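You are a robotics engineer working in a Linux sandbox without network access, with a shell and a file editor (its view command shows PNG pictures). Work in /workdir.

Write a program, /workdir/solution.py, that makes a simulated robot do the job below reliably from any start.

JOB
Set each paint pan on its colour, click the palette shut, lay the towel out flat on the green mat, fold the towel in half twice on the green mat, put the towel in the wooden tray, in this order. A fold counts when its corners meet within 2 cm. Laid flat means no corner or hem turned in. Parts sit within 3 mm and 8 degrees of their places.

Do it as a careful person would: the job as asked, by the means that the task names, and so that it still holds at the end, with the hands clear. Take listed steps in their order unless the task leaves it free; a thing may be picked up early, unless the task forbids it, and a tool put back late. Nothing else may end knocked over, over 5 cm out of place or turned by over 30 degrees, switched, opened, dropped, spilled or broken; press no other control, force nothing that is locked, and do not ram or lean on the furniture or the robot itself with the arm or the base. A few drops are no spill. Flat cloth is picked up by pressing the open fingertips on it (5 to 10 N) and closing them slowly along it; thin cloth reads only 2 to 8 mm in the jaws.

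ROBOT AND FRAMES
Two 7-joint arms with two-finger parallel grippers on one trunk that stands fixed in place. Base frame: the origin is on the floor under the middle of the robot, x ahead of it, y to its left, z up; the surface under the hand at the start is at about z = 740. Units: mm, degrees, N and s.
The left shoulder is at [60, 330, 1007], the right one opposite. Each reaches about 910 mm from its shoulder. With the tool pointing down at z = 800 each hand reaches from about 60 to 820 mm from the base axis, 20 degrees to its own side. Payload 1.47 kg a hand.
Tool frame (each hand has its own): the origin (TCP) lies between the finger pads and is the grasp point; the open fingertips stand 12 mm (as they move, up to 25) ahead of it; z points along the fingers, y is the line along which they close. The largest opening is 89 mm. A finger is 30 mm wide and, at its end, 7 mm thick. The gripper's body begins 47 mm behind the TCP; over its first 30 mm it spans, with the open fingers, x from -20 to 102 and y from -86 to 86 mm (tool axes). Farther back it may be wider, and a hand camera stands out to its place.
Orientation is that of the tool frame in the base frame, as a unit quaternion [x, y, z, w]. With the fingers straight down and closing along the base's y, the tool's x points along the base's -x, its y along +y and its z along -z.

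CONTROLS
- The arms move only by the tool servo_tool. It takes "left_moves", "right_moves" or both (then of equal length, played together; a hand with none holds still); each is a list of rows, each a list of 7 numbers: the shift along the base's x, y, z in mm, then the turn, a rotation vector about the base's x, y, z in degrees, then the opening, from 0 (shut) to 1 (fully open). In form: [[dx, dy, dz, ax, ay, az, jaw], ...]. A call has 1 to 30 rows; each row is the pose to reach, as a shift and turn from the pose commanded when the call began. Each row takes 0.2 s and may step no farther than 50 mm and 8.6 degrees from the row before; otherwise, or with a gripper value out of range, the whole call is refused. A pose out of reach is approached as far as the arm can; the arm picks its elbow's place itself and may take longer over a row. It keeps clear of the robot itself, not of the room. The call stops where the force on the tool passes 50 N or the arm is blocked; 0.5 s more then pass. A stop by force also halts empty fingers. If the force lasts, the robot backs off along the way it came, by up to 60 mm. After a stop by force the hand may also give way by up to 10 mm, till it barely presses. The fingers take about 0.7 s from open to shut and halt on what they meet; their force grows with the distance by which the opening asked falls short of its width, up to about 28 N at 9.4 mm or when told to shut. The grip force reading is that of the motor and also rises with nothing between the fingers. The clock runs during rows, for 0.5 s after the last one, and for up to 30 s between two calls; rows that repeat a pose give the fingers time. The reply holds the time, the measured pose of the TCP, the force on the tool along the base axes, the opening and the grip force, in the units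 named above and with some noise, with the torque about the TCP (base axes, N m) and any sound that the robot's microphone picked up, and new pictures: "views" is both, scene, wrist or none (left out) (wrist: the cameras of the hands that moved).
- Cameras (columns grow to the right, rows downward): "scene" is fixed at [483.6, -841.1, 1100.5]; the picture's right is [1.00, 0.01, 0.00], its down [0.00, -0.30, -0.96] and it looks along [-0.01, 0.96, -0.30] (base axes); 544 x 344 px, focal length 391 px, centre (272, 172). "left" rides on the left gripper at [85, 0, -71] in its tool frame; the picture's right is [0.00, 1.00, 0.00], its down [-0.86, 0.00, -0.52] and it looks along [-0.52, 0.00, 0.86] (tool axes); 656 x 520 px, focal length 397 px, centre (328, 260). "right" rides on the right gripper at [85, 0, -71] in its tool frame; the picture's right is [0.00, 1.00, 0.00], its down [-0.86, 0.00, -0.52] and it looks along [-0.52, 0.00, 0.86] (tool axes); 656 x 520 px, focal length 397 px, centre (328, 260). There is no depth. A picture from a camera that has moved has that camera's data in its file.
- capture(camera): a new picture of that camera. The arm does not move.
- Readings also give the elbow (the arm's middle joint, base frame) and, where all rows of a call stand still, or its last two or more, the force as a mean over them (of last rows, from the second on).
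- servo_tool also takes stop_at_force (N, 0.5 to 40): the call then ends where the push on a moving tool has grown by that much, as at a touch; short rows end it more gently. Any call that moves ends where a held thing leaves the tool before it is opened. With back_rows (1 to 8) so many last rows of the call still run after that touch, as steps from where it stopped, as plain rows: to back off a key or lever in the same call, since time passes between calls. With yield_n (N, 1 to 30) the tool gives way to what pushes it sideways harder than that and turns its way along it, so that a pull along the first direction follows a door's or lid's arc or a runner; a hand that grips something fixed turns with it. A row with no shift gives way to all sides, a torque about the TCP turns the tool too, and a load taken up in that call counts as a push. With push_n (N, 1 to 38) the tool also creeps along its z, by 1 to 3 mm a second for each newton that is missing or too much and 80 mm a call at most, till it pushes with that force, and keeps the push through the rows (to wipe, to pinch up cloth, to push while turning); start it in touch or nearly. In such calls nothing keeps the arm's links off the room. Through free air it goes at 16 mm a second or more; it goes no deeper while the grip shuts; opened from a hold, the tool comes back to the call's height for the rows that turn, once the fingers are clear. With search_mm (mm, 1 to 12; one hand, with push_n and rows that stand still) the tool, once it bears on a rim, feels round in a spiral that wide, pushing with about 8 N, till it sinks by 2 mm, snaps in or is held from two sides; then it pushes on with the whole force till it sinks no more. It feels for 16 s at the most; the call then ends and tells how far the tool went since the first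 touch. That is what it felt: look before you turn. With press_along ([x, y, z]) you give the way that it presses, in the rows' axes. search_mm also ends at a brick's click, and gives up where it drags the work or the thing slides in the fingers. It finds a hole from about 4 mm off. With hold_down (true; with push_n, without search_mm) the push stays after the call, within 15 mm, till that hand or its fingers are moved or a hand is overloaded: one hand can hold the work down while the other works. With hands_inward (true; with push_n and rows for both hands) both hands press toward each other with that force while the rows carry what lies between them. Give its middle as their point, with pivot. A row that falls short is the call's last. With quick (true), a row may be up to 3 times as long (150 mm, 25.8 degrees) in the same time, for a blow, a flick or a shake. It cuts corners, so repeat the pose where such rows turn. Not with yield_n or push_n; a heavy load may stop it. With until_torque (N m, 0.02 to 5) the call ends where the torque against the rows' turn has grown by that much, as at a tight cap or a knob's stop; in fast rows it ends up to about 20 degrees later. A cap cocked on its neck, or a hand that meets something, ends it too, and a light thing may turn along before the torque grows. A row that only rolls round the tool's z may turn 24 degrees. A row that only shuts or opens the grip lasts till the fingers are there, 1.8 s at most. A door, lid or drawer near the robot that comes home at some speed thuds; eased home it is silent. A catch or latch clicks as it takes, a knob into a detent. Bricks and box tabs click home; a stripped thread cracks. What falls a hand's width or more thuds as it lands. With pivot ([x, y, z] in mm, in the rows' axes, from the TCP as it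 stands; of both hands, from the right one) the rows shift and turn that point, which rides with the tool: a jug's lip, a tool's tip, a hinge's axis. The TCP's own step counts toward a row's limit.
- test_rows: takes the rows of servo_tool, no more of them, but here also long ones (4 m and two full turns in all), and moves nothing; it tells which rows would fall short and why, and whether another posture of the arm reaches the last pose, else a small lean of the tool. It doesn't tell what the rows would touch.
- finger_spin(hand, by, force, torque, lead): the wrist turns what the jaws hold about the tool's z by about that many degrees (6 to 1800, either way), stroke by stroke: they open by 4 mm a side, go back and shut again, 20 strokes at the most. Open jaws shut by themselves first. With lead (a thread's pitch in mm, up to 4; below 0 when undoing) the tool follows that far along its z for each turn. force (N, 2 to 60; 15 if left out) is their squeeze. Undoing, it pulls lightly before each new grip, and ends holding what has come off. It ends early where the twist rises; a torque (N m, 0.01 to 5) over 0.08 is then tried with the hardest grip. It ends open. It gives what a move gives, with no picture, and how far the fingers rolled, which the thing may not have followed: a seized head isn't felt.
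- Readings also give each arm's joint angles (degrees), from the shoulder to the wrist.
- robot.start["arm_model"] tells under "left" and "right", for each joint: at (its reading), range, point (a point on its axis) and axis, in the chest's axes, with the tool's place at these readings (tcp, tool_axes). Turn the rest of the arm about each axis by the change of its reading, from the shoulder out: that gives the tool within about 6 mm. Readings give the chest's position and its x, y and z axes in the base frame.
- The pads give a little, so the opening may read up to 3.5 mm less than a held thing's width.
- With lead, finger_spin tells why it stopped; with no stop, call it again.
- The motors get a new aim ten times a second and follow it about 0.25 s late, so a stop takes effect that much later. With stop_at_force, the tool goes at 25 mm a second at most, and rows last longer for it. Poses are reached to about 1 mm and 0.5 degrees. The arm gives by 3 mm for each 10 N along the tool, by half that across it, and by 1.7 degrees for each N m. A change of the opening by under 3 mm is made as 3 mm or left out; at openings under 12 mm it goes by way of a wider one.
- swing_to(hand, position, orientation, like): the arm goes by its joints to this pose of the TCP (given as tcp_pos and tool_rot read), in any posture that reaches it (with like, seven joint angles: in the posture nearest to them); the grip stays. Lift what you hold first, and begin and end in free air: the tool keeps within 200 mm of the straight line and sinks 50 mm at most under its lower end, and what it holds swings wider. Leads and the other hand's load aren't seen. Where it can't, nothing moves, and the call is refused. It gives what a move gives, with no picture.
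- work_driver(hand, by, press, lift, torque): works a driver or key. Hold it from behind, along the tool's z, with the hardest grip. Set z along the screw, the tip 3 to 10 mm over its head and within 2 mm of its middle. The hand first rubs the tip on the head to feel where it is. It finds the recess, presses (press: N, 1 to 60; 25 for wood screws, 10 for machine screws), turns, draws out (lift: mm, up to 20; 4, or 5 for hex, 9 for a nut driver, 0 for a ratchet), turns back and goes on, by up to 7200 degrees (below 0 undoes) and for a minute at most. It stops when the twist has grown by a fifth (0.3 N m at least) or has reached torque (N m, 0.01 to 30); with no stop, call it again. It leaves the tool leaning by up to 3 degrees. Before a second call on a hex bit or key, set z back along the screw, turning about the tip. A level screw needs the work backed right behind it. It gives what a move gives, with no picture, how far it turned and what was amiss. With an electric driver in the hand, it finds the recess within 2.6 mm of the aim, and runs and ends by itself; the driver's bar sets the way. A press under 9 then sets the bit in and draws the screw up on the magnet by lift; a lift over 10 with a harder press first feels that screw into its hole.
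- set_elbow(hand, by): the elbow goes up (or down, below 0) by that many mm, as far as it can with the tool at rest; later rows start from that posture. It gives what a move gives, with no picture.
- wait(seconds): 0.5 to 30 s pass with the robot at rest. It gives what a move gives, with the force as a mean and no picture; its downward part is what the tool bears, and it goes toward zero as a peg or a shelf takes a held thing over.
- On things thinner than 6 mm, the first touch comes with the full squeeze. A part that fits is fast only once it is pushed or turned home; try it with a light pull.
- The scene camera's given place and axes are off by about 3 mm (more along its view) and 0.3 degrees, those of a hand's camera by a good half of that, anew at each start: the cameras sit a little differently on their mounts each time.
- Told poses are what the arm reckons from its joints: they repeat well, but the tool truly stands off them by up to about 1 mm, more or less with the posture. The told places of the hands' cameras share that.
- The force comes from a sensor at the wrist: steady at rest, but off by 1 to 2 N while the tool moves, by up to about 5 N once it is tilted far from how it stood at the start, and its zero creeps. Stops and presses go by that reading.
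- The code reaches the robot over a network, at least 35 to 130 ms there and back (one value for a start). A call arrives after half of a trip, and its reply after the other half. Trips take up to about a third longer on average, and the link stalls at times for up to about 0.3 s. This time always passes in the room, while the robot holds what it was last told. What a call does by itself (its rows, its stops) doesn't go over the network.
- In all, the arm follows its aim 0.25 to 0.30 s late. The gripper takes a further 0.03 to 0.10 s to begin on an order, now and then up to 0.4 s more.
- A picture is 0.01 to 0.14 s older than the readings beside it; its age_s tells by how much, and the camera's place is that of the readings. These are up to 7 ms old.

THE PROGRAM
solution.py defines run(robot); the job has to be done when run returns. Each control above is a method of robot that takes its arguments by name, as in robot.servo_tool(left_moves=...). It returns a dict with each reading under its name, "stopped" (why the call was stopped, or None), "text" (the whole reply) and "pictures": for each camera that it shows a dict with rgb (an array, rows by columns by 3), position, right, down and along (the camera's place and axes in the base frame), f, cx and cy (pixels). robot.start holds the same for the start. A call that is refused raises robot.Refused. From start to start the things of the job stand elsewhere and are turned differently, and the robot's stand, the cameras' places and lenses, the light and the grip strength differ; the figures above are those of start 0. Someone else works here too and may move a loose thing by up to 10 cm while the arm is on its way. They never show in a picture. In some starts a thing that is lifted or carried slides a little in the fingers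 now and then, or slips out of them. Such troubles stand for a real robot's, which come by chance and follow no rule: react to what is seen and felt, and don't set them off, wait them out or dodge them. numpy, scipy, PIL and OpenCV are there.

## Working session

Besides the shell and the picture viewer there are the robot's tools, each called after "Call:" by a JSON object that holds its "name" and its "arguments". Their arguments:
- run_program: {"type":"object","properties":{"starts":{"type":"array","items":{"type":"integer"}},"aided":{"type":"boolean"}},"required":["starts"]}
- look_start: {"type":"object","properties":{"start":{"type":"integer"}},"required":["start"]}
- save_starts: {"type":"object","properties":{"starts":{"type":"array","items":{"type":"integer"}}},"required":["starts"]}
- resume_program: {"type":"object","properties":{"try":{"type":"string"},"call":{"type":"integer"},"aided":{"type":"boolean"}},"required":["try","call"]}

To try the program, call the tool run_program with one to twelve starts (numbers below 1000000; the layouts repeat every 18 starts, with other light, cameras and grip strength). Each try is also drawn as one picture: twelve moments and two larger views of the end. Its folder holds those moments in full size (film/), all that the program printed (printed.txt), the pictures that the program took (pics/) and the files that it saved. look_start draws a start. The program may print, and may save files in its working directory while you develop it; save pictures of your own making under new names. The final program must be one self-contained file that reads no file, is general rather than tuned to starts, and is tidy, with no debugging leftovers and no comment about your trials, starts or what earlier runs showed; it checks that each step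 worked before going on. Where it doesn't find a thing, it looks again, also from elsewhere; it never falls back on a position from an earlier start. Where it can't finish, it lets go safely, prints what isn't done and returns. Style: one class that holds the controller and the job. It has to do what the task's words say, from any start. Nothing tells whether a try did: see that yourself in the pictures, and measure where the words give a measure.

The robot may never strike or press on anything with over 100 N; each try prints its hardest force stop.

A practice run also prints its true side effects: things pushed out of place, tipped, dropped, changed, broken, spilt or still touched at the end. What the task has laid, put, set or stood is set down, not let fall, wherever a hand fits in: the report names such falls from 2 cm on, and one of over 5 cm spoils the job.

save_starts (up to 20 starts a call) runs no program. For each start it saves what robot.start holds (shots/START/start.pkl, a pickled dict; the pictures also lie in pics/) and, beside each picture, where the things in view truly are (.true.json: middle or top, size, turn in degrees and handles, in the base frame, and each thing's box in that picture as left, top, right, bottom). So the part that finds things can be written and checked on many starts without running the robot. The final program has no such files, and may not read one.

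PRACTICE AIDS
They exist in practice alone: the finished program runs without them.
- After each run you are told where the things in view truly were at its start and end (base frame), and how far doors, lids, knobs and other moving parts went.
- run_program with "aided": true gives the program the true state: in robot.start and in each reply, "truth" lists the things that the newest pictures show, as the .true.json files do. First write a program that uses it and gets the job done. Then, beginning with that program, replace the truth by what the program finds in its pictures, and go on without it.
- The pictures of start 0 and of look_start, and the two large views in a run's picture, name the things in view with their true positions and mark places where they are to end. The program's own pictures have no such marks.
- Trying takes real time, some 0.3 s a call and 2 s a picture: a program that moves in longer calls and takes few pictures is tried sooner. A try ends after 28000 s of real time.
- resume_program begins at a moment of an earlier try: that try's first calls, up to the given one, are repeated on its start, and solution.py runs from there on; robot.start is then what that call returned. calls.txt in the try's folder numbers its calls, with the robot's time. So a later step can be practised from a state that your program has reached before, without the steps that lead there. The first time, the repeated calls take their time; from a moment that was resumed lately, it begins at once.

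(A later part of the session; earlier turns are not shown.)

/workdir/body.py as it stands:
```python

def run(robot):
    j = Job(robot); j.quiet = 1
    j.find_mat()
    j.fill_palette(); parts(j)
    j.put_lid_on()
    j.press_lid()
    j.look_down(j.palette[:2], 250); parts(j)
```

View /workdir/tmp/m.png

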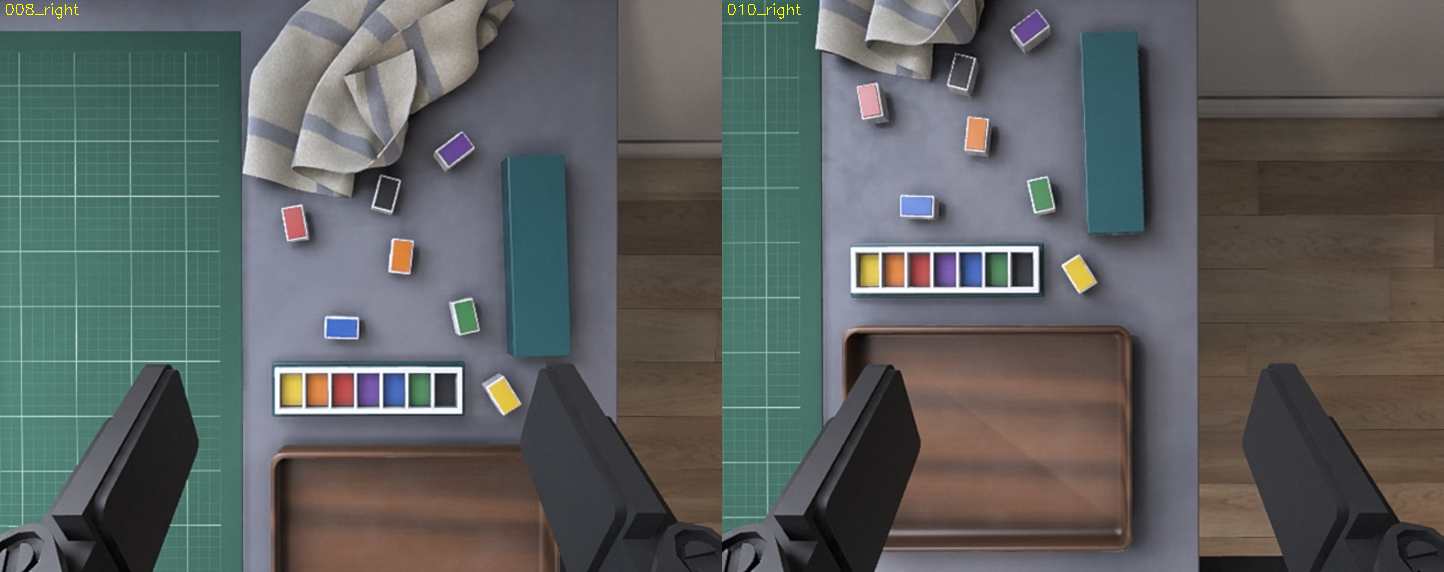

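```bash
cd /workdir; ls; wc -l p*.py dev.py body.py tmp/head_fold.py; cat mk.sh; cat p0_head.py
```

```text
__pycache__
base.py
body.py
dev.py
mk.sh
p0_head.py
p1_ctl.py
p2_paints.py
p3_towel.py
pics
runs
shots
solution.py
start0
tmp
  185 p0_head.py
  163 p1_ctl.py
  319 p2_paints.py
  253 p3_towel.py
   47 dev.py
    8 body.py
  123 tmp/head_fold.py
 1098 total
#!/bin/bash
cd /workdir; cat p0_head.py p1_ctl.py $(ls p2_*.py 2>/dev/null) p3_towel.py $(ls p4_*.py 2>/dev/null) dev.py body.py > solution.py; python3 -m py_compile solution.py; date
"""Fill and shut a paint palette, then spread, fold and put away a towel."""
import cv2
import numpy as np
from scipy import ndimage, optimize
from scipy.spatial.transform import Rotation as Rot

HANDS = ('left', 'right')
OTHER = {'left': 'right', 'right': 'left'}
SIDE = {'left': 1.0, 'right': -1.0}
SHOULDER = {'left': np.array([60.0, 330.0, 1007.0]), 'right': np.array([60.0, -330.0, 1007.0])}
FULL = 88.8                                      # largest opening of the jaws
EYE = np.array([85.0, 0.0, -71.0])               # hand camera in the tool frame
GAZE = np.array([-0.515, 0.0, 0.857])            # and the way it looks
WELLS, PITCH = 7, 23.0                           # the palette's row of wells
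WELL, FRAME, FRAME_TOP = (21.0, 32.0), (167.0, 41.0), 11.0
SLAB, PAN_TOP, PAN_SEAT = (16.4, 27.2), 15.0, 3.5  # a pan's paint, its height, and the height of a well's floor
LID, LID_TOP = (176.0, 50.0), 19.5
TRAY, TRAY_TOP = (250.0, 195.0), 25.0
TOWEL = (400.0, 300.0)
UP = np.array([0.0, 0.0, 1.0])


class Unfinished(Exception):
    """A step of the job could not be done."""


class Mishap(Exception):
    """A try at a step went wrong; the step can be begun again."""


def vec(*values):
    return np.array(values, float)


def unit(v):
    v = np.asarray(v, float)
    return v / max(np.linalg.norm(v), 1e-9)


def dist(a, b):
    return float(np.linalg.norm(np.asarray(a, float) - b))


def heading(v):
    return float(np.degrees(np.arctan2(v[1], v[0])))


def way(deg):
    return vec(np.cos(np.radians(deg)), np.sin(np.radians(deg)))


def wrap(deg, period=360.0):
    return (deg + period / 2) % period - period / 2


def disc(radius):
    return cv2.getStructuringElement(cv2.MORPH_ELLIPSE, (2 * radius + 1, 2 * radius + 1))


def opened(mask, radius):
    return cv2.morphologyEx(mask.astype(np.uint8), cv2.MORPH_OPEN, disc(radius)) > 0


def closed(mask, radius):
    return cv2.morphologyEx(mask.astype(np.uint8), cv2.MORPH_CLOSE, disc(radius)) > 0


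def grown(mask, radius):
    return cv2.dilate(mask.astype(np.uint8), disc(radius)) > 0


def largest(mask):
    labels, count = ndimage.label(mask)
    if count == 0:
        return mask
    return labels == 1 + np.argmax(np.bincount(labels.ravel())[1:])


def axes(pose):
    """Tool axes of a pose [x, y, z, yaw of the camera's side, lean along x, lean along y, opening]."""
    lean = Rot.from_rotvec([pose[5], -pose[4], 0], degrees=True)
    return (lean * Rot.from_euler('z', pose[3], degrees=True)).as_matrix() @ np.diag([1.0, -1.0, -1.0])


def ahead(opening):
    """How far the fingertips stand ahead of the TCP; they swing on a link as they close."""
    return np.sqrt(55.0 ** 2 - (opening / 2 - 8.9) ** 2) - 30.0


def project(pic, points):
    d = np.asarray(points, float) - pic['position']
    depth = np.maximum(d @ pic['along'], 1.0)
    return np.stack([pic['cx'] + pic['f'] * (d @ pic['right']) / depth,
                     pic['cy'] + pic['f'] * (d @ pic['down']) / depth], -1)


def on_plane(pic, pixels, z):
    px = np.asarray(pixels, float)
    ray = (pic['along'] + (px[..., :1] - pic['cx']) / pic['f'] * pic['right']
           + (px[..., 1:] - pic['cy']) / pic['f'] * pic['down'])
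    return (pic['position'] + ray * (z - pic['position'][2]) / ray[..., 2:])[..., :2]


def plan_view(pic, low, high, z, cell=1.0):
    """The picture as it falls on the level plane z: colours, where it is valid, and each cell's place."""
    x, y = np.meshgrid(np.arange(low[0], high[0], cell), np.arange(low[1], high[1], cell), indexing='ij')
    px = project(pic, np.dstack([x, y, np.full_like(x, z)])).astype(np.float32) - 0.5
    rgb = cv2.remap(pic['rgb'].astype(np.float32), px, None, cv2.INTER_LINEAR)
    seen = cv2.remap(pic['clear'].astype(np.uint8), px, None, cv2.INTER_NEAREST) > 0
    return rgb, seen, np.dstack([x, y])


def chroma(rgb):
    """Log ratios of green to red and of green to blue, which shade leaves alone."""
    log = np.log(np.asarray(rgb, np.float32) + 6.0)
    return np.stack([log[..., 1] - log[..., 0], log[..., 1] - log[..., 2]], -1)




def placed(place, points):
    """Points given in the frame of a thing that stands at place = (x, y, yaw)."""
    points = np.asarray(points, float)
    return place[:2] + points[..., :1] * way(place[2]) + points[..., 1:] * way(place[2] + 90)


def border(size, middle=(0.0, 0.0), gap=1.0):
    """Points along a rectangle's sides, each with its outward normal."""
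    rows = []
    for k in (0, 1):
        half = size[1 - k] / 2 - 1.5
        for run in np.linspace(-half, half, int(2 * half / gap) + 1):
            for sign in (-1, 1):
                rows.append([*np.roll([sign * size[k] / 2, run], k) + middle, *np.roll([sign, 0], k)])
    return np.array(rows, float)


def fit_edges(pic, inside, edges, guess, z, slack=(4.0, 6.0), depth=0.7, wall=0.0):
    """The place near guess where a thing's top edges lie best on the picture, and how well they do (0 to 1).

    inside is a picture that falls by about 1 across an edge. Where a side is in view, its edge counts less;
    for a thing of one colour, wall is the height of that side, and its lower edge is taken.
    """
    inside = np.where(pic['clear'], inside, np.nan).astype(np.float32)
    outward = placed(vec(0, 0, guess[2]), edges[:, 2:])
    facing = ((pic['position'][:2] - placed(guess, edges[:, :2])) * outward).sum(1)
    weight = np.where(facing > 0.1 * (pic['position'][2] - z), 1.0 if wall else 0.35, 1.0)
    level = (z - wall * (facing > 0))[:, None]
    probes = np.stack([edges[:, :2] - depth * edges[:, 2:], edges[:, :2] + depth * edges[:, 2:]])
    best, shift, turn = np.array(guess, float), *slack
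    for count in (int(shift / depth) + 1, 2, 2, 2):
        grid = np.stack(np.meshgrid(*[np.linspace(-shift, shift, 2 * count + 1)] * 2), -1).reshape(-1, 2)
        found = []
        for yaw in best[2] + np.linspace(-turn, turn, 7 if count > 2 else 5):
            xy = placed(vec(*best[:2], yaw), probes)[:, None] + grid[:, None]
            px = project(pic, np.concatenate([xy, level + 0 * xy[..., :1]], -1)).astype(np.float32) - 0.5
            inner, outer = (cv2.remap(inside, p, None, cv2.INTER_LINEAR, borderValue=np.nan) for p in px)
            counts = np.isfinite(inner - outer) * weight
            score = (np.tanh(np.nan_to_num(inner - outer)) * counts).sum(1) / (counts.sum(1) + 12)
            found.append((score.max(), *(best[:2] + grid[score.argmax()]), yaw))
        score, *best = max(found)
        best, shift, turn = np.array(best), shift / count, turn / 2.5
    return best, score


def colour_at(pic, place, size, z):
    """The median colour of a level rectangle."""
    grid = np.stack(np.meshgrid(*(np.linspace(-s / 2, s / 2, 9) for s in size)), -1)
    px = project(pic, np.dstack([placed(place, grid), np.full((9, 9), z)])).astype(np.float32) - 0.5
    return np.median(cv2.remap(pic['rgb'], px, None, cv2.INTER_LINEAR).reshape(-1, 3), axis=0)


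def boxes(mask, xy, size, slack):
    """The places of those patches of a plan view's mask that are rectangles of about this size."""
    labels, _ = ndimage.label(mask)
    cell = dist(xy[0, 0], xy[0, 1])
    found = []
    for k in np.nonzero(np.bincount(labels.ravel())[1:] * cell ** 2 > 0.5 * (size[0] - slack) * (size[1] - slack))[0]:
        points = xy[labels == k + 1].astype(np.float32)
        middle, sides, yaw = cv2.minAreaRect(points)
        if (sides[0] > sides[1]) != (size[0] > size[1]):
            sides, yaw = sides[::-1], yaw + 90
        if max(abs(np.subtract(sides, size))) < slack and len(points) * cell ** 2 > 0.7 * sides[0] * sides[1]:
            found.append(vec(*middle, yaw))
    return found
```

```bash
cd /workdir; cat p1_ctl.py; cat dev.py
```

```text
class Job:
    def __init__(self, robot):
        self.robot = robot
        self.state = robot.start
        self.cmd = {hand: self.measured(hand) for hand in HANDS}
        for pose in self.cmd.values():
            pose[6] *= pose[6] > 12
        self.table = 740.0
        self.mat = self.palette = None
        self.facing = {}
        self.taken, self.gripped = self.cmd['right'], 30.0

    # ------------------------------------------------------------------ moving

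    def measured(self, hand):
        frame = Rot.from_quat(self.state[hand + '_tool_rot']).as_matrix()
        place = np.array(self.state[hand + '_tcp_pos'], float)
        lean = unit(frame[:2, 2]) * np.degrees(np.arccos(np.clip(-frame[2, 2], -1, 1)))
        side = Rot.from_rotvec([lean[1], -lean[0], 0], degrees=True).inv().apply(frame[:, 0])
        guess = heading(place - SHOULDER[hand]) + SIDE[hand] * self.state[hand + '_joint angles'][6]
        return vec(*place, guess + wrap(heading(side) - guess), *lean, self.opening(hand))

    def opening(self, hand):
        return float(self.state[hand + '_opening'])

    def force(self, hand):
        return np.array(self.state.get(hand + '_mean force', self.state[hand + '_wrist_force']), float)

    def tips(self, hand):
        pose = self.cmd[hand]
        return pose[:3] + axes(pose)[:, 2] * ahead(pose[6])

    @staticmethod
    def reaches(hand, pose):
        along = axes(pose)[:, 2]
        wrist = pose[:3] - 247 * along - SHOULDER[hand]
        return np.linalg.norm(wrist - 76 * unit(wrist - along * (wrist @ along))) < 634

    @staticmethod
    def easy_yaw(hand, xy, yaw):
        """Of the two turns that close along the same line, the one farther from the wrist's stops."""
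        out = heading(np.asarray(xy[:2]) - SHOULDER[hand][:2])
        return out + wrap(yaw - out, 180)

    def pose(self, hand, xy, z, yaw=None, jaw=None, lean=(0, 0), give=None):
        """The pose with the fingertips at xy, z. Where reach is short, the tool leans along give."""
        yaw = self.cmd[hand][3] if yaw is None else yaw
        jaw = self.cmd[hand][6] if jaw is None else jaw
        out = unit(np.asarray(xy[:2]) - SHOULDER[hand][:2])
        give = out if give is None else unit(give) * np.sign(out @ give)
        pose = vec(0, 0, 0, yaw, *lean, jaw)
        for _ in range(80):
            pose[:3] = vec(xy[0], xy[1], z) - axes(pose)[:, 2] * ahead(jaw)
            if self.reaches(hand, pose):
                break
            pose[4:6] += give
        return pose

    def viewpoint(self, hand, eye, target, yaw=0.0, jaw=FULL, above=10.0):
        """The pose whose camera, near eye, has target some degrees above the picture's middle."""
        gaze = Rot.from_euler('y', above, degrees=True).apply(GAZE)
        eye, pose = np.array(eye, float), vec(0, 0, 0, yaw, 0, 0, jaw)
        for _ in range(60):
            for _ in range(8):
                pose[4:6] += np.degrees(unit(target - eye) - axes(pose) @ gaze)[:2]
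            pose[:3] = eye - axes(pose) @ EYE
            if self.reaches(hand, pose):
                break
            eye += 8 * unit(SHOULDER[hand] - eye)
        return pose

    def call(self, name, **args):
        self.state = getattr(self.robot, name)(**args)
        return self.state

    def move(self, ways, step=48.0, views=None, **options):
        """Take each hand through its list of poses; tells whether all of them got to the end."""
        ways = {hand: np.atleast_2d(np.array(poses, float)) for hand, poses in ways.items()}
        count = max(len(poses) for poses in ways.values())
        last = {hand: self.cmd[hand] for hand in ways}
        path = {hand: [] for hand in ways}
        for k, length in enumerate(np.broadcast_to(step, count)):
            goal = {hand: poses[min(k, len(poses) - 1)] for hand, poses in ways.items()}
            rows = max(max(dist(goal[h][:3], last[h][:3]) / length, dist(goal[h][3:6], last[h][3:6]) / 8.0)
                       for h in ways)
            rows = max(1, int(np.ceil(rows - 1e-6)))
            for hand in ways:
                path[hand] += list(np.linspace(last[hand], goal[hand], rows + 1)[1:])
            last = goal
        while True:
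            size = min(30, *(len(poses) for poses in path.values()))
            while any(dist(p[3:6], self.cmd[h][3:6]) > 170 for h in path for p in path[h][:size]):
                size -= 1
            part = {hand: poses[:size] for hand, poses in path.items()}
            path = {hand: poses[size:] for hand, poses in path.items()}
            final = not any(len(poses) for poses in path.values())
            if not self.play(part, **options, **({'views': views} if views and final else {})):
                return False
            if final:
                return True

    def play(self, part, **options):
        rows = {}
        for hand, poses in part.items():
            back = axes(self.cmd[hand]).T
            rows[hand + '_moves'] = [
                [float(v) for v in (*(p[:3] - self.cmd[hand][:3]),
                                    *Rot.from_matrix(axes(p) @ back).as_rotvec(degrees=True),
                                    np.clip(p[6] / FULL, 0, 1))] for p in poses]
        reply = self.call('servo_tool', **rows, **options)
        whole = not reply['stopped'] and 'out of reach' not in reply['text']
        for hand, poses in part.items():
            self.cmd[hand] = poses[-1].copy()
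            if not whole or 'push_n' in options:
                self.cmd[hand][:6] = self.measured(hand)[:6]
        return whole

    def untwist(self, hand):
        """With the hand high in free air, bring the elbow back into the arm's plane."""
        joints = self.state[hand + '_joint angles']
        if abs(joints[2]) > 40:
            out = heading(self.cmd[hand][:2] - SHOULDER[hand][:2])
            try:
                self.call('swing_to', hand=hand, position=self.state[hand + '_tcp_pos'],
                          orientation=self.state[hand + '_tool_rot'], like=[out, 0, 0, 110, 0, 70, joints[6]])
            except self.robot.Refused:
                return
            self.cmd[hand][:6] = self.measured(hand)[:6]

    def shifted(self, hand, dx=0.0, dy=0.0, dz=0.0, jaw=None):
        pose = self.cmd[hand] + vec(dx, dy, dz, 0, 0, 0, 0)
        pose[6] = pose[6] if jaw is None else jaw
        return pose

    def pause(self, hands, rows=2, views=None):
        self.move({hand: [self.cmd[hand]] * rows for hand in hands}, views=views)

    # ------------------------------------------------------------------ seeing

    def picture(self, hand):
        """The hand camera's picture from where the hand is now, with its own fingers masked."""
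        pictures = self.state.get('pictures') or {}
        pic = dict(pictures[hand] if hand in pictures else self.robot.capture(camera=hand)['pictures'][hand])
        for key in ('position', 'right', 'down', 'along'):
            pic[key] = np.array(pic[key], float)
        pic['clear'] = self.finger_mask(pic, self.opening(hand))
        return pic

    @staticmethod
    def finger_mask(pic, opening):
        lens = dict(pic, position=EYE, right=vec(0, 1, 0), down=np.cross(GAZE, [0, 1, 0]), along=GAZE)
        clear = np.ones(pic['rgb'].shape[:2], np.uint8)
        half, end = opening / 2, ahead(opening)
        for sign in (-1, 1):
            for solid in ([(16, half - 1, end + 1), (16, half + 8, end + 1), (16, half - 1, end - 50), (16, half + 8, end - 50)],
                          [(16, half, end - 19), (16, half + 12, end - 19), (16, half, end - 50), (16, half + 13, end - 50)],
                          [(15, half + 2, end - 42), (15, half + 18, end - 44), (15, 14, -66), (15, 42, -66)]):
                points = [(s * x, sign * y, z) for x, y, z in solid for s in (-1, 1)]
                cv2.fillConvexPoly(clear, cv2.convexHull(project(lens, points).astype(np.int32)), 0)
        clear[[0, -1]] = 0
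        clear[:, [0, -1]] = 0
        return clear > 0


import time, pickle
def show(self, rgb, mask, seen=None):
    im = np.clip(rgb[:, :, ::-1], 0, 255).astype(np.uint8).copy()
    if seen is not None: im[~seen] //= 2
    cs, _ = cv2.findContours(mask.astype(np.uint8), cv2.RETR_LIST, cv2.CHAIN_APPROX_NONE)
    cv2.drawContours(im, cs, -1, (0, 0, 255), 1)
    self.shown = getattr(self, 'shown', 0) + 1
    cv2.imwrite(f'v{self.shown:02d}_{self.ncall}.png', im[::-1, ::-1])
def truth(r):
    for t in r.get('truth', []):
        if t['name'] == 'towel':
            print('    TOWEL', np.array(t['own_corners'], int).tolist(), t['lies_open'], t['top_z'])
            return np.array(t['own_corners'])
def call(self, name, **kw):
    t = time.time(); c0 = self.state['clock']
    self.state = r = getattr(self.robot, name)(**kw)
    self.ncall += 1
    notes = [l for l in r['text'].split('\n') if not l.startswith(('left_', 'right_', 'chest', 'clock', 'left joints', 'right joints'))]
    print(f"[{self.ncall} {name[:5]} t={r['clock']} +{r['clock']-c0:.1f} real {time.time()-t:.0f}]", *[f"{h[0]} {' '.join(f'{v:g}' for v in self.measured(h).round(1))} F{np.round(self.force(h),1).tolist()} g{r[h+'_finger_force']:.0f} q{[int(r[h+'_joint angles'][i]) for i in (0,1,2,6)]}".replace(', ',',') for h in HANDS if h + '_moves' in kw or kw.get('hand') == h], *notes)
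    if r.get('pictures') and not getattr(self, 'quiet', 0): self.T = truth(r)
    return r
Job.show = show; Job.call = call; Job.ncall = 0
def known_mat(j, cx, cy):
    j.mat = np.array([[-1, -1], [-1, 1], [1, 1], [1, -1]]) * 300.0 + (cx, cy)
    j.mat_low, j.mat_high = j.mat.min(0), j.mat.max(0); j.cloth_z = 742.0
def gaps(j):
    T = j.T[:, :2]
    print('   GAPS', [round(dist(T[a], T[b])) for a, b in ((0, 3), (1, 2), (0, 1), (2, 3), (0, 2), (1, 3))])
def snap(j, hand, tag, target, r=110, flip=False):
    pic = j.picture(hand)
    u, v = project(pic, target).astype(int)
    im = cv2.copyMakeBorder(pic['rgb'][:, :, ::-1].copy(), 300, 300, 300, 300, 0)
    im = im[v + 300 - r:v + 300 + r, u + 300 - int(1.3 * r):u + 300 + int(1.3 * r)]
    cv2.imwrite(f's_{tag}.png', im[::-1, ::-1] if flip else im)
def rep(j, tag, u, n):
    print('   UN', tag, (j.T[:, :2] @ u).round().astype(int).tolist(), (j.T[:, :2] @ n).round().astype(int).tolist(), j.T[:, 2].astype(int).tolist())
def halves(j, q):
    order = np.argsort(q @ way(45))
    return q[order[:2]].mean(0), q[order[2:]].mean(0)
def gaps3(j):
    T = j.T
    print('   GAPS3', [round(dist(T[a], T[b])) for a, b in ((0, 3), (1, 2), (0, 1), (2, 3), (0, 2), (1, 3))])

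def parts(j):
    for t in j.state.get('truth', []):
        if t['name'] in ('paint pan', 'palette lid', 'pocket palette'): print('   TRUE', t['name'], t['centre'], t['yaw'], t['tilt'], t['foot_top_z'])
```

```bash
cd /workdir; cat p2_paints.py; cat body.py
```

```text
    # ------------------------------------------------------------------ seeing the paints

    def look_down(self, xy, height, hand='right'):
        """A picture from straight above a place."""
        if self.tips(hand)[2] < self.table + 100:
            self.move({hand: self.shifted(hand, dz=60)})
        self.move({hand: self.viewpoint(hand, vec(*xy, self.table + height), vec(*xy, self.table), above=0)},
                  views='wrist')
        self.untwist(hand)
        return self.picture(hand)

    def right_of_mat(self):
        """Places to look down on, one after another, for the things that lie to the right of the mat."""
        middle = vec(self.mat[:, 0].mean() + 70, self.mat_low[1] - 110)
        return [middle + shift for shift in ((0, 0), (-110, -130), (110, -130), (60, 110), (-150, 60))]

    def whole_view(self, pic, z, cell=1.0):
        reach = 0.8 * (pic['position'][2] - z)
        return plan_view(pic, pic['position'][:2] - reach, pic['position'][:2] + reach, z, cell)

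    def fit_palette(self, pic, guess, slack=(4.0, 2.0), skip=0):
        """The palette's place, from the edges of its white frame; its first wells may be left out."""
        edges = [border(FRAME, gap=2.0)] + [border(WELL, (PITCH * (k - WELLS // 2), 0), 2.0) * (1, 1, -1, -1)
                                           for k in range(WELLS)]
        edges = np.concatenate(edges)
        edges = edges[edges[:, 0] > PITCH * (skip - WELLS / 2) - 5]
        white = np.log(pic['rgb'].min(2) + 25.0) / 0.6
        return fit_edges(pic, white, edges, guess, self.table + FRAME_TOP, slack)

    def find_palette(self, pic):
        rgb, seen, xy = self.whole_view(pic, self.table + FRAME_TOP, 1.5)
        white = np.where(seen, rgb.min(2), np.median(rgb.min(2)[seen]))
        grid = np.stack(np.meshgrid(*[np.arange(-92, 93, 1.5)] * 2, indexing='ij'), -1)
        found = []
        for yaw in np.arange(0, 180, 3):
            along, across = abs(grid @ way(yaw)), abs(grid @ way(yaw + 90))
            frame = (along < FRAME[0] / 2) & (across < FRAME[1] / 2)
            frame &= ~((across < WELL[1] / 2) & (abs(wrap(along, PITCH)) < WELL[0] / 2) & (along < WELLS * PITCH / 2))
            rest = (along < FRAME[0] / 2 + 4) & (across < FRAME[1] / 2 + 5) & ~frame
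            match = cv2.filter2D(white, -1, (frame / frame.sum() - rest / rest.sum()).astype(np.float32))
            found.append((match.max(), *xy.reshape(-1, 2)[match.argmax()], yaw))
        place, score = self.fit_palette(pic, np.array(max(found)[1:]))
        print('palette', place.round(1), round(score, 2))
        if score < 0.25:
            return None
        near = 90.0 if self.palette is None else self.palette[2]
        return vec(*place[:2], near + wrap(place[2] - near, 180))

    def well(self, k):
        return vec(*placed(self.palette, (PITCH * (k - WELLS // 2), 0)), self.palette[2])

    @staticmethod
    def fit_pan(pic, guess, z, slack=(3.0, 9.0)):
        """A pan's place from the edges of its paint, how well they fit, and the paint's colour."""
        colour = colour_at(pic, guess, (8, 16), z)
        apart = np.linalg.norm(pic['rgb'] - colour.astype(np.float32), axis=-1)
        place, score = fit_edges(pic, -np.minimum(apart / 50, 1.5), border(SLAB), guess, z, slack)
        return place, score, colour_at(pic, place, (10, 20), z)

    def find_pans(self, pic, around=None):
        """The pans off the palette: even patches of the right size, with a white rim round them."""
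        z = self.table + PAN_TOP
        rgb, seen, xy = (self.whole_view(pic, z, 0.7) if around is None else
                         plan_view(pic, around[:2] - 60, around[:2] + 60, z, 0.7))
        smooth = cv2.GaussianBlur(rgb, (0, 0), 1.0)
        steep = np.sqrt(sum(cv2.Sobel(smooth, -1, *d) ** 2 for d in ((0, 1), (1, 0))).sum(2)) / 8
        pans = []
        for level in (14, 9, 6, 4):
            for guess in boxes(opened(seen & (steep < level), 2), xy, np.subtract(SLAB, 3), 4.5):
                local = placed(vec(0, 0, -self.palette[2]), guess[:2] - self.palette[:2])
                if (abs(local) < np.divide(FRAME, 2) - 4).all() and around is None:
                    continue
                if all(dist(guess[:2], pan[0][:2]) > 10 for pan in pans):
                    place, score, colour = self.fit_pan(pic, guess, z)
                    rim = self.rim_light(pic, place, z)
                    print('pan', place.round(1), round(score, 2), colour, round(rim), level)
                    if score > 0.35 and rim > max(1.12 * colour.min(), 0.45 * self.white.min()):
                        pans.append((place, colour))
        return pans

    @staticmethod
    def rim_light(pic, place, z):
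        ring = placed(place, border(np.add(SLAB, 1.6))[:, :2])
        px = project(pic, np.column_stack([ring, np.full(len(ring), z - 0.7)])).astype(np.float32) - 0.5
        return float(np.median(cv2.remap(pic['rgb'], px[None], None, cv2.INTER_LINEAR).min(2)))

    def unlike(self, colour, k):
        """How far a paint's hue is from that of a well; glare makes paint paler but leaves its hue."""
        paint, mark = (c / self.white - (c / self.white).mean() for c in (colour, self.marks[k]))
        if np.linalg.norm(mark) < 0.08:
            return np.linalg.norm(paint) / 0.08
        return dist(unit(paint), unit(mark)) / 0.35 + max(0.0, 0.1 - np.linalg.norm(paint)) / 0.03

    def find_lid(self, pic):
        z = self.table + LID_TOP
        rgb, seen, xy = self.whole_view(pic, z)
        for guess in boxes(opened(seen & (self.teal(cv2.blur(rgb, (3, 3))) > 0.5), 6), xy, np.add(LID, 4), 16):
            place, score = self.fit_lid(pic, guess, z, (9.0, 3.0))
            print('lid', guess.round(1), place.round(1), round(score, 2))
            if score > 0.25:
                return place
        return None

    def teal(self, rgb):
        """About 1 on the lid and 0 on the table, the mat and whatever is white."""
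        tint = chroma(rgb) - chroma(self.white)
        return np.clip(np.minimum((tint[..., 0] - 0.1) / 0.4, (0.11 - tint[..., 1]) / 0.14), 0, 1)

    def fit_lid(self, pic, guess, z, slack):
        return fit_edges(pic, 1.5 * self.teal(pic['rgb']), border(LID, gap=2.0), guess, z - 1, slack, 1.0, LID_TOP - 2)

    def survey_palette(self):
        """Find the palette and look at it from close by; returns that picture."""
        spots = self.right_of_mat()
        for spot in spots if self.palette is None else [None] + spots:
            place = self.palette if spot is None else self.find_palette(self.look_down(spot, 430))
            if place is not None:
                pic = self.look_down(place[:2] - (15, 0), 230)
                place = self.find_palette(pic)
            if place is not None:
                self.palette = place
                return pic
        raise Unfinished('the palette was not found')

    def read_marks(self):
        """Note the colour in each empty well, and the frame's white."""
        pic = self.survey_palette()
        self.marks = [colour_at(pic, self.well(k), (8, 16), self.table + PAN_SEAT) for k in range(WELLS)]
        strip = vec(*placed(self.palette, (0, (FRAME[1] + WELL[1]) / 4)), self.palette[2])
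        self.white = colour_at(pic, strip, (150, 1), self.table + FRAME_TOP)
        print('marks', np.array(self.marks).tolist(), self.white)

    def locate_pans(self, wells):
        """Where the loose pans for these wells are; as many of them as can be found."""
        pans = []
        for spot in self.right_of_mat():
            pans += [pan for pan in self.find_pans(self.look_down(spot, 400))
                     if all(dist(pan[0][:2], other[0][:2]) > 12 for other in pans)]
            cost = np.array([[min(self.unlike(pan[1], k), 3.0) for pan in pans] for k in wells])
            found = {wells[a]: pans[b][0] for a, b in zip(*optimize.linear_sum_assignment(cost)) if cost[a, b] < 1.5}
            print(cost.round(1))
            if len(found) == len(wells):
                break
        return found

    # ------------------------------------------------------------------ the pans and the lid

    def holding(self, place, z, hold):
        """The right hand's pose that brings the thing in it to a place, with the fingertips at the height z."""
        yaw = place[2] - hold[2]
        return self.pose('right', placed(vec(*place[:2], yaw), -hold[:2]), z, yaw, lean=placed(vec(0, 0, yaw), hold[3:]))

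    def hold_on(self, place):
        """How a thing at this place sits in the right hand: its place and the tool's lean, in the hand's frame."""
        pose = self.measured('right')
        back = vec(0, 0, -pose[3])
        tips = pose[:3] + axes(pose)[:, 2] * ahead(self.cmd['right'][6])
        return vec(*placed(back, place[:2] - tips[:2]), wrap(place[2] - pose[3], 180), *placed(back, self.cmd['right'][4:6]))

    def lower(self, pose, force):
        """Feel the right hand's way down to a pose; returns how far above it the hand met something."""
        self.move({'right': pose}, step=3.0, stop_at_force=force)
        return self.measured('right')[2] - pose[2] + 0.3 * max(0.0, self.force('right')[2] - force)

    def grasp(self, xy, z, yaw, width):
        """From above, take a thing of this width between the right hand's fingertips."""
        jaw = width + 10
        if not self.move({'right': [self.pose('right', xy, z + 22, yaw, jaw), self.pose('right', xy, z, yaw, jaw)]},
                         step=10, stop_at_force=6):
            raise Mishap('something is in the way of the fingers')
        rise = ahead(width) - ahead(jaw)
        self.move({'right': [self.shifted('right', dz=rise, jaw=jaw), self.shifted('right', dz=rise, jaw=width - 12)]})
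        self.check_grip(width)

    def check_grip(self, width):
        if not width - 5 < self.opening('right') < width + 2.5:
            raise Mishap('the fingers do not hold it')

    def release(self, width, rise=45.0):
        self.move({'right': [self.shifted('right', dz=0.5, jaw=width + 9), self.shifted('right', dz=rise, jaw=width + 9)]},
                  step=25)

    def rest_height(self, xy):
        """The height of what a small thing stands on: the table, the mat, or the edge between them."""
        return self.table + sum(self.on_mat(np.asarray(xy[:2]), margin) for margin in (-8, 8))

    def seat(self, place, z, hold, short, offsets):
        """Lower what the right hand holds into its place, trying a little to the sides where it meets a rim."""
        for offset in offsets:
            pose = self.holding(vec(*placed(place, offset), place[2]), z, hold)
            above = pose + vec(0, 0, short + 7, 0, 0, 0, 0)
            self.move({'right': [self.shifted('right', dz=3 * any(offset)), above, above]}, step=12)
            self.check_grip(self.gripped)
            error = (self.measured('right') - above) * (1, 1, 0, 1, 0, 0, 0)
            self.move({'right': above - error})
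            left = self.lower(pose - error - vec(0, 0, 1.5, 0, 0, 0, 0), 4) - 1.5
            print('seat', offset, error.round(1), round(left, 1))
            self.check_grip(self.gripped)
            if left < short:
                return
        raise Mishap('it does not go in')

    def put_back(self, pose):
        """After a mishap: set down what the right hand may still hold where it was taken, and draw the hand up."""
        if self.cmd['right'][6] < self.gripped - 5 < self.opening('right'):
            pose = vec(*pose[:6], self.cmd['right'][6])
            self.move({'right': [self.shifted('right', dz=pose[2] + 28 - self.cmd['right'][2]), pose + vec(0, 0, 28, 0, 0, 0, 0)]})
            self.lower(pose, 4)
        self.release(self.gripped)

    def set_pan(self, k, place, filled):
        """Take the pan at a place by its ends and set it into its well."""
        out = heading(place[:2] - SHOULDER['right'][:2]) + 50
        place = vec(*place[:2], out + wrap(place[2] - out, 180))
        rest, self.gripped = self.rest_height(place), 30.0
        hover = self.pose('right', place[:2], rest + 58, place[2], 40)
        self.move({'right': [self.shifted('right', dz=max(0, hover[2] - self.cmd['right'][2])), hover]}, views='wrist')
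        place, score, colour = self.fit_pan(self.picture('right'), place, rest + PAN_TOP)
        print('near', k, place.round(1), round(score, 2), colour)
        if score < 0.25:
            raise Mishap('the pan is not where it was seen')
        aside = 4.5 * ((k - 1 in filled) - (k + 1 in filled))
        self.grasp(placed(place, (aside, 0)), rest + 7.5, place[2], self.gripped)
        self.taken = self.cmd['right'].copy()
        hold, high = self.hold_on(place), self.table + 35
        self.move({'right': [self.shifted('right', dz=high - rest - 7.5), self.holding(self.well(k), high, hold)]},
                  step=[30, 40], views='wrist')
        self.check_grip(self.gripped)
        pic = self.picture('right')
        place, score, colour = self.fit_pan(pic, self.well(k), self.measured('right')[2] - self.cmd['right'][2] + high + PAN_TOP - 7.5)
        palette, fit = self.fit_palette(pic, self.palette, skip=k)
        print('held', place.round(1), round(score, 2), colour, 'palette', palette.round(1), round(fit, 2), hold.round(1), self.hold_on(place).round(1))
        if fit < 0.3 or score < 0.25:
            raise Mishap('the pan or its well is not where it should be')
        self.palette = palette
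        self.seat(self.well(k), self.table + PAN_SEAT + 7.5, self.hold_on(place), 3.8,
                  [(0, 0), (1.2, 0), (-1.2, 0), (0, 1.2), (0, -1.2), (2.4, 0), (-2.4, 0)])
        self.release(self.gripped)

    def wells_filled(self, pic):
        """The wells in which the pan of their colour sits."""
        filled = set()
        for k in range(WELLS):
            z = self.table + PAN_SEAT + PAN_TOP
            place, score, colour = self.fit_pan(pic, self.well(k), z, (2.0, 4.0))
            rim = self.rim_light(pic, place, z)
            print('well', k, (place - self.well(k)).round(1), round(score, 2), colour, rim, round(self.unlike(colour, k), 1))
            if (score > 0.35 and rim > 0.6 * self.white.min() and dist(place[:2], self.well(k)[:2]) < 2.5
                    and self.unlike(colour, k) < 1.0):
                filled.add(k)
        return filled

    def fill_palette(self):
        self.read_marks()
        filled = set()
        for _ in range(8):
            places = self.locate_pans([k for k in range(WELLS) if k not in filled])
            for k in sorted(places):
                try:
                    self.set_pan(k, places[k], filled)
                    filled.add(k)
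                except Mishap as mishap:
                    print('MISHAP', mishap)
                    self.put_back(self.taken)
                    break
            filled &= self.wells_filled(self.survey_palette())
            if len(filled) == WELLS:
                return
        raise Unfinished('not every pan is in its well')

    def put_lid_on(self):
        for spot in self.right_of_mat():
            place = self.find_lid(self.look_down(spot - (0, 80), 400))
            if place is not None:
                break
        else:
            raise Unfinished('the lid was not found')
        out = heading(place[:2] - SHOULDER['right'][:2]) + 30
        place = vec(*place[:2], out + wrap(place[2] - out, 180))
        rest, self.gripped = self.rest_height(place), LID[1]
        self.move({'right': self.pose('right', placed(place, (15, 0)), rest + 65, place[2], 62)}, views='wrist')
        place, score = self.fit_lid(self.picture('right'), place, rest + LID_TOP, (5.0, 3.0))
        print('lid near', place.round(1), score)
        if score < 0.25:
            raise Mishap('the lid is not where it was seen')
        self.grasp(placed(place, (15, 0)), rest + 8, place[2], self.gripped)
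        self.taken = self.cmd['right'].copy()
        hold, high, sights = self.hold_on(place), self.table + 39, []
        self.move({'right': self.shifted('right', dz=high - rest - 8)}, step=30)
        for side in (-66, 66):
            beside = vec(*placed(self.palette, (0, side)), self.palette[2])
            self.move({'right': self.holding(beside, high, hold)}, step=40, views='wrist')
            self.check_grip(self.gripped)
            pic = self.picture('right')
            palette, fit = self.fit_palette(pic, self.palette, skip=3)
            place, score = self.fit_lid(pic, beside, self.measured('right')[2] - self.cmd['right'][2] + high + LID_TOP - 8, (5.0, 3.0))
            print('held', place.round(1), round(score, 2), 'palette', palette.round(1), round(fit, 2), hold.round(1), self.hold_on(place).round(1))
            if fit < 0.2 or score < 0.25:
                raise Mishap('the lid or the palette is not where it should be')
            sights.append(palette)
        self.palette = np.mean(sights, axis=0)
        self.seat(self.palette, self.table + PAN_SEAT + 8, self.hold_on(place), 5.0,
                  [(0, 0), (1.3, 0), (-1.3, 0), (0, 1.3), (0, -1.3), (2.6, 0), (-2.6, 0)])
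        self.release(self.gripped)

    def press_lid(self):
        for along in (0, -55, 55):
            point = placed(self.palette, (along, 0))
            top = self.table + PAN_SEAT + LID_TOP
            self.move({'right': [self.pose('right', point, top + 25, jaw=14), self.pose('right', point, top + 10, jaw=14)]})
            print('touch', self.lower(self.pose('right', point, top - 3), 3) - 3)
            for push in (12, 24, 35):
                self.move({'right': [self.cmd['right']] * 5}, push_n=push)
                print(self.state['text'])
            self.move({'right': self.shifted('right', dz=25)})
            self.move({'right': self.pose('right', point, top + 6)})
            print('touch', self.lower(self.pose('right', point, top - 3), 3) - 3)
            self.move({'right': self.shifted('right', dz=25)})

def run(robot):
    j = Job(robot); j.quiet = 1
    j.find_mat()
    j.fill_palette(); parts(j)
    j.put_lid_on()
    j.press_lid()
    j.look_down(j.palette[:2], 250); parts(j)
```

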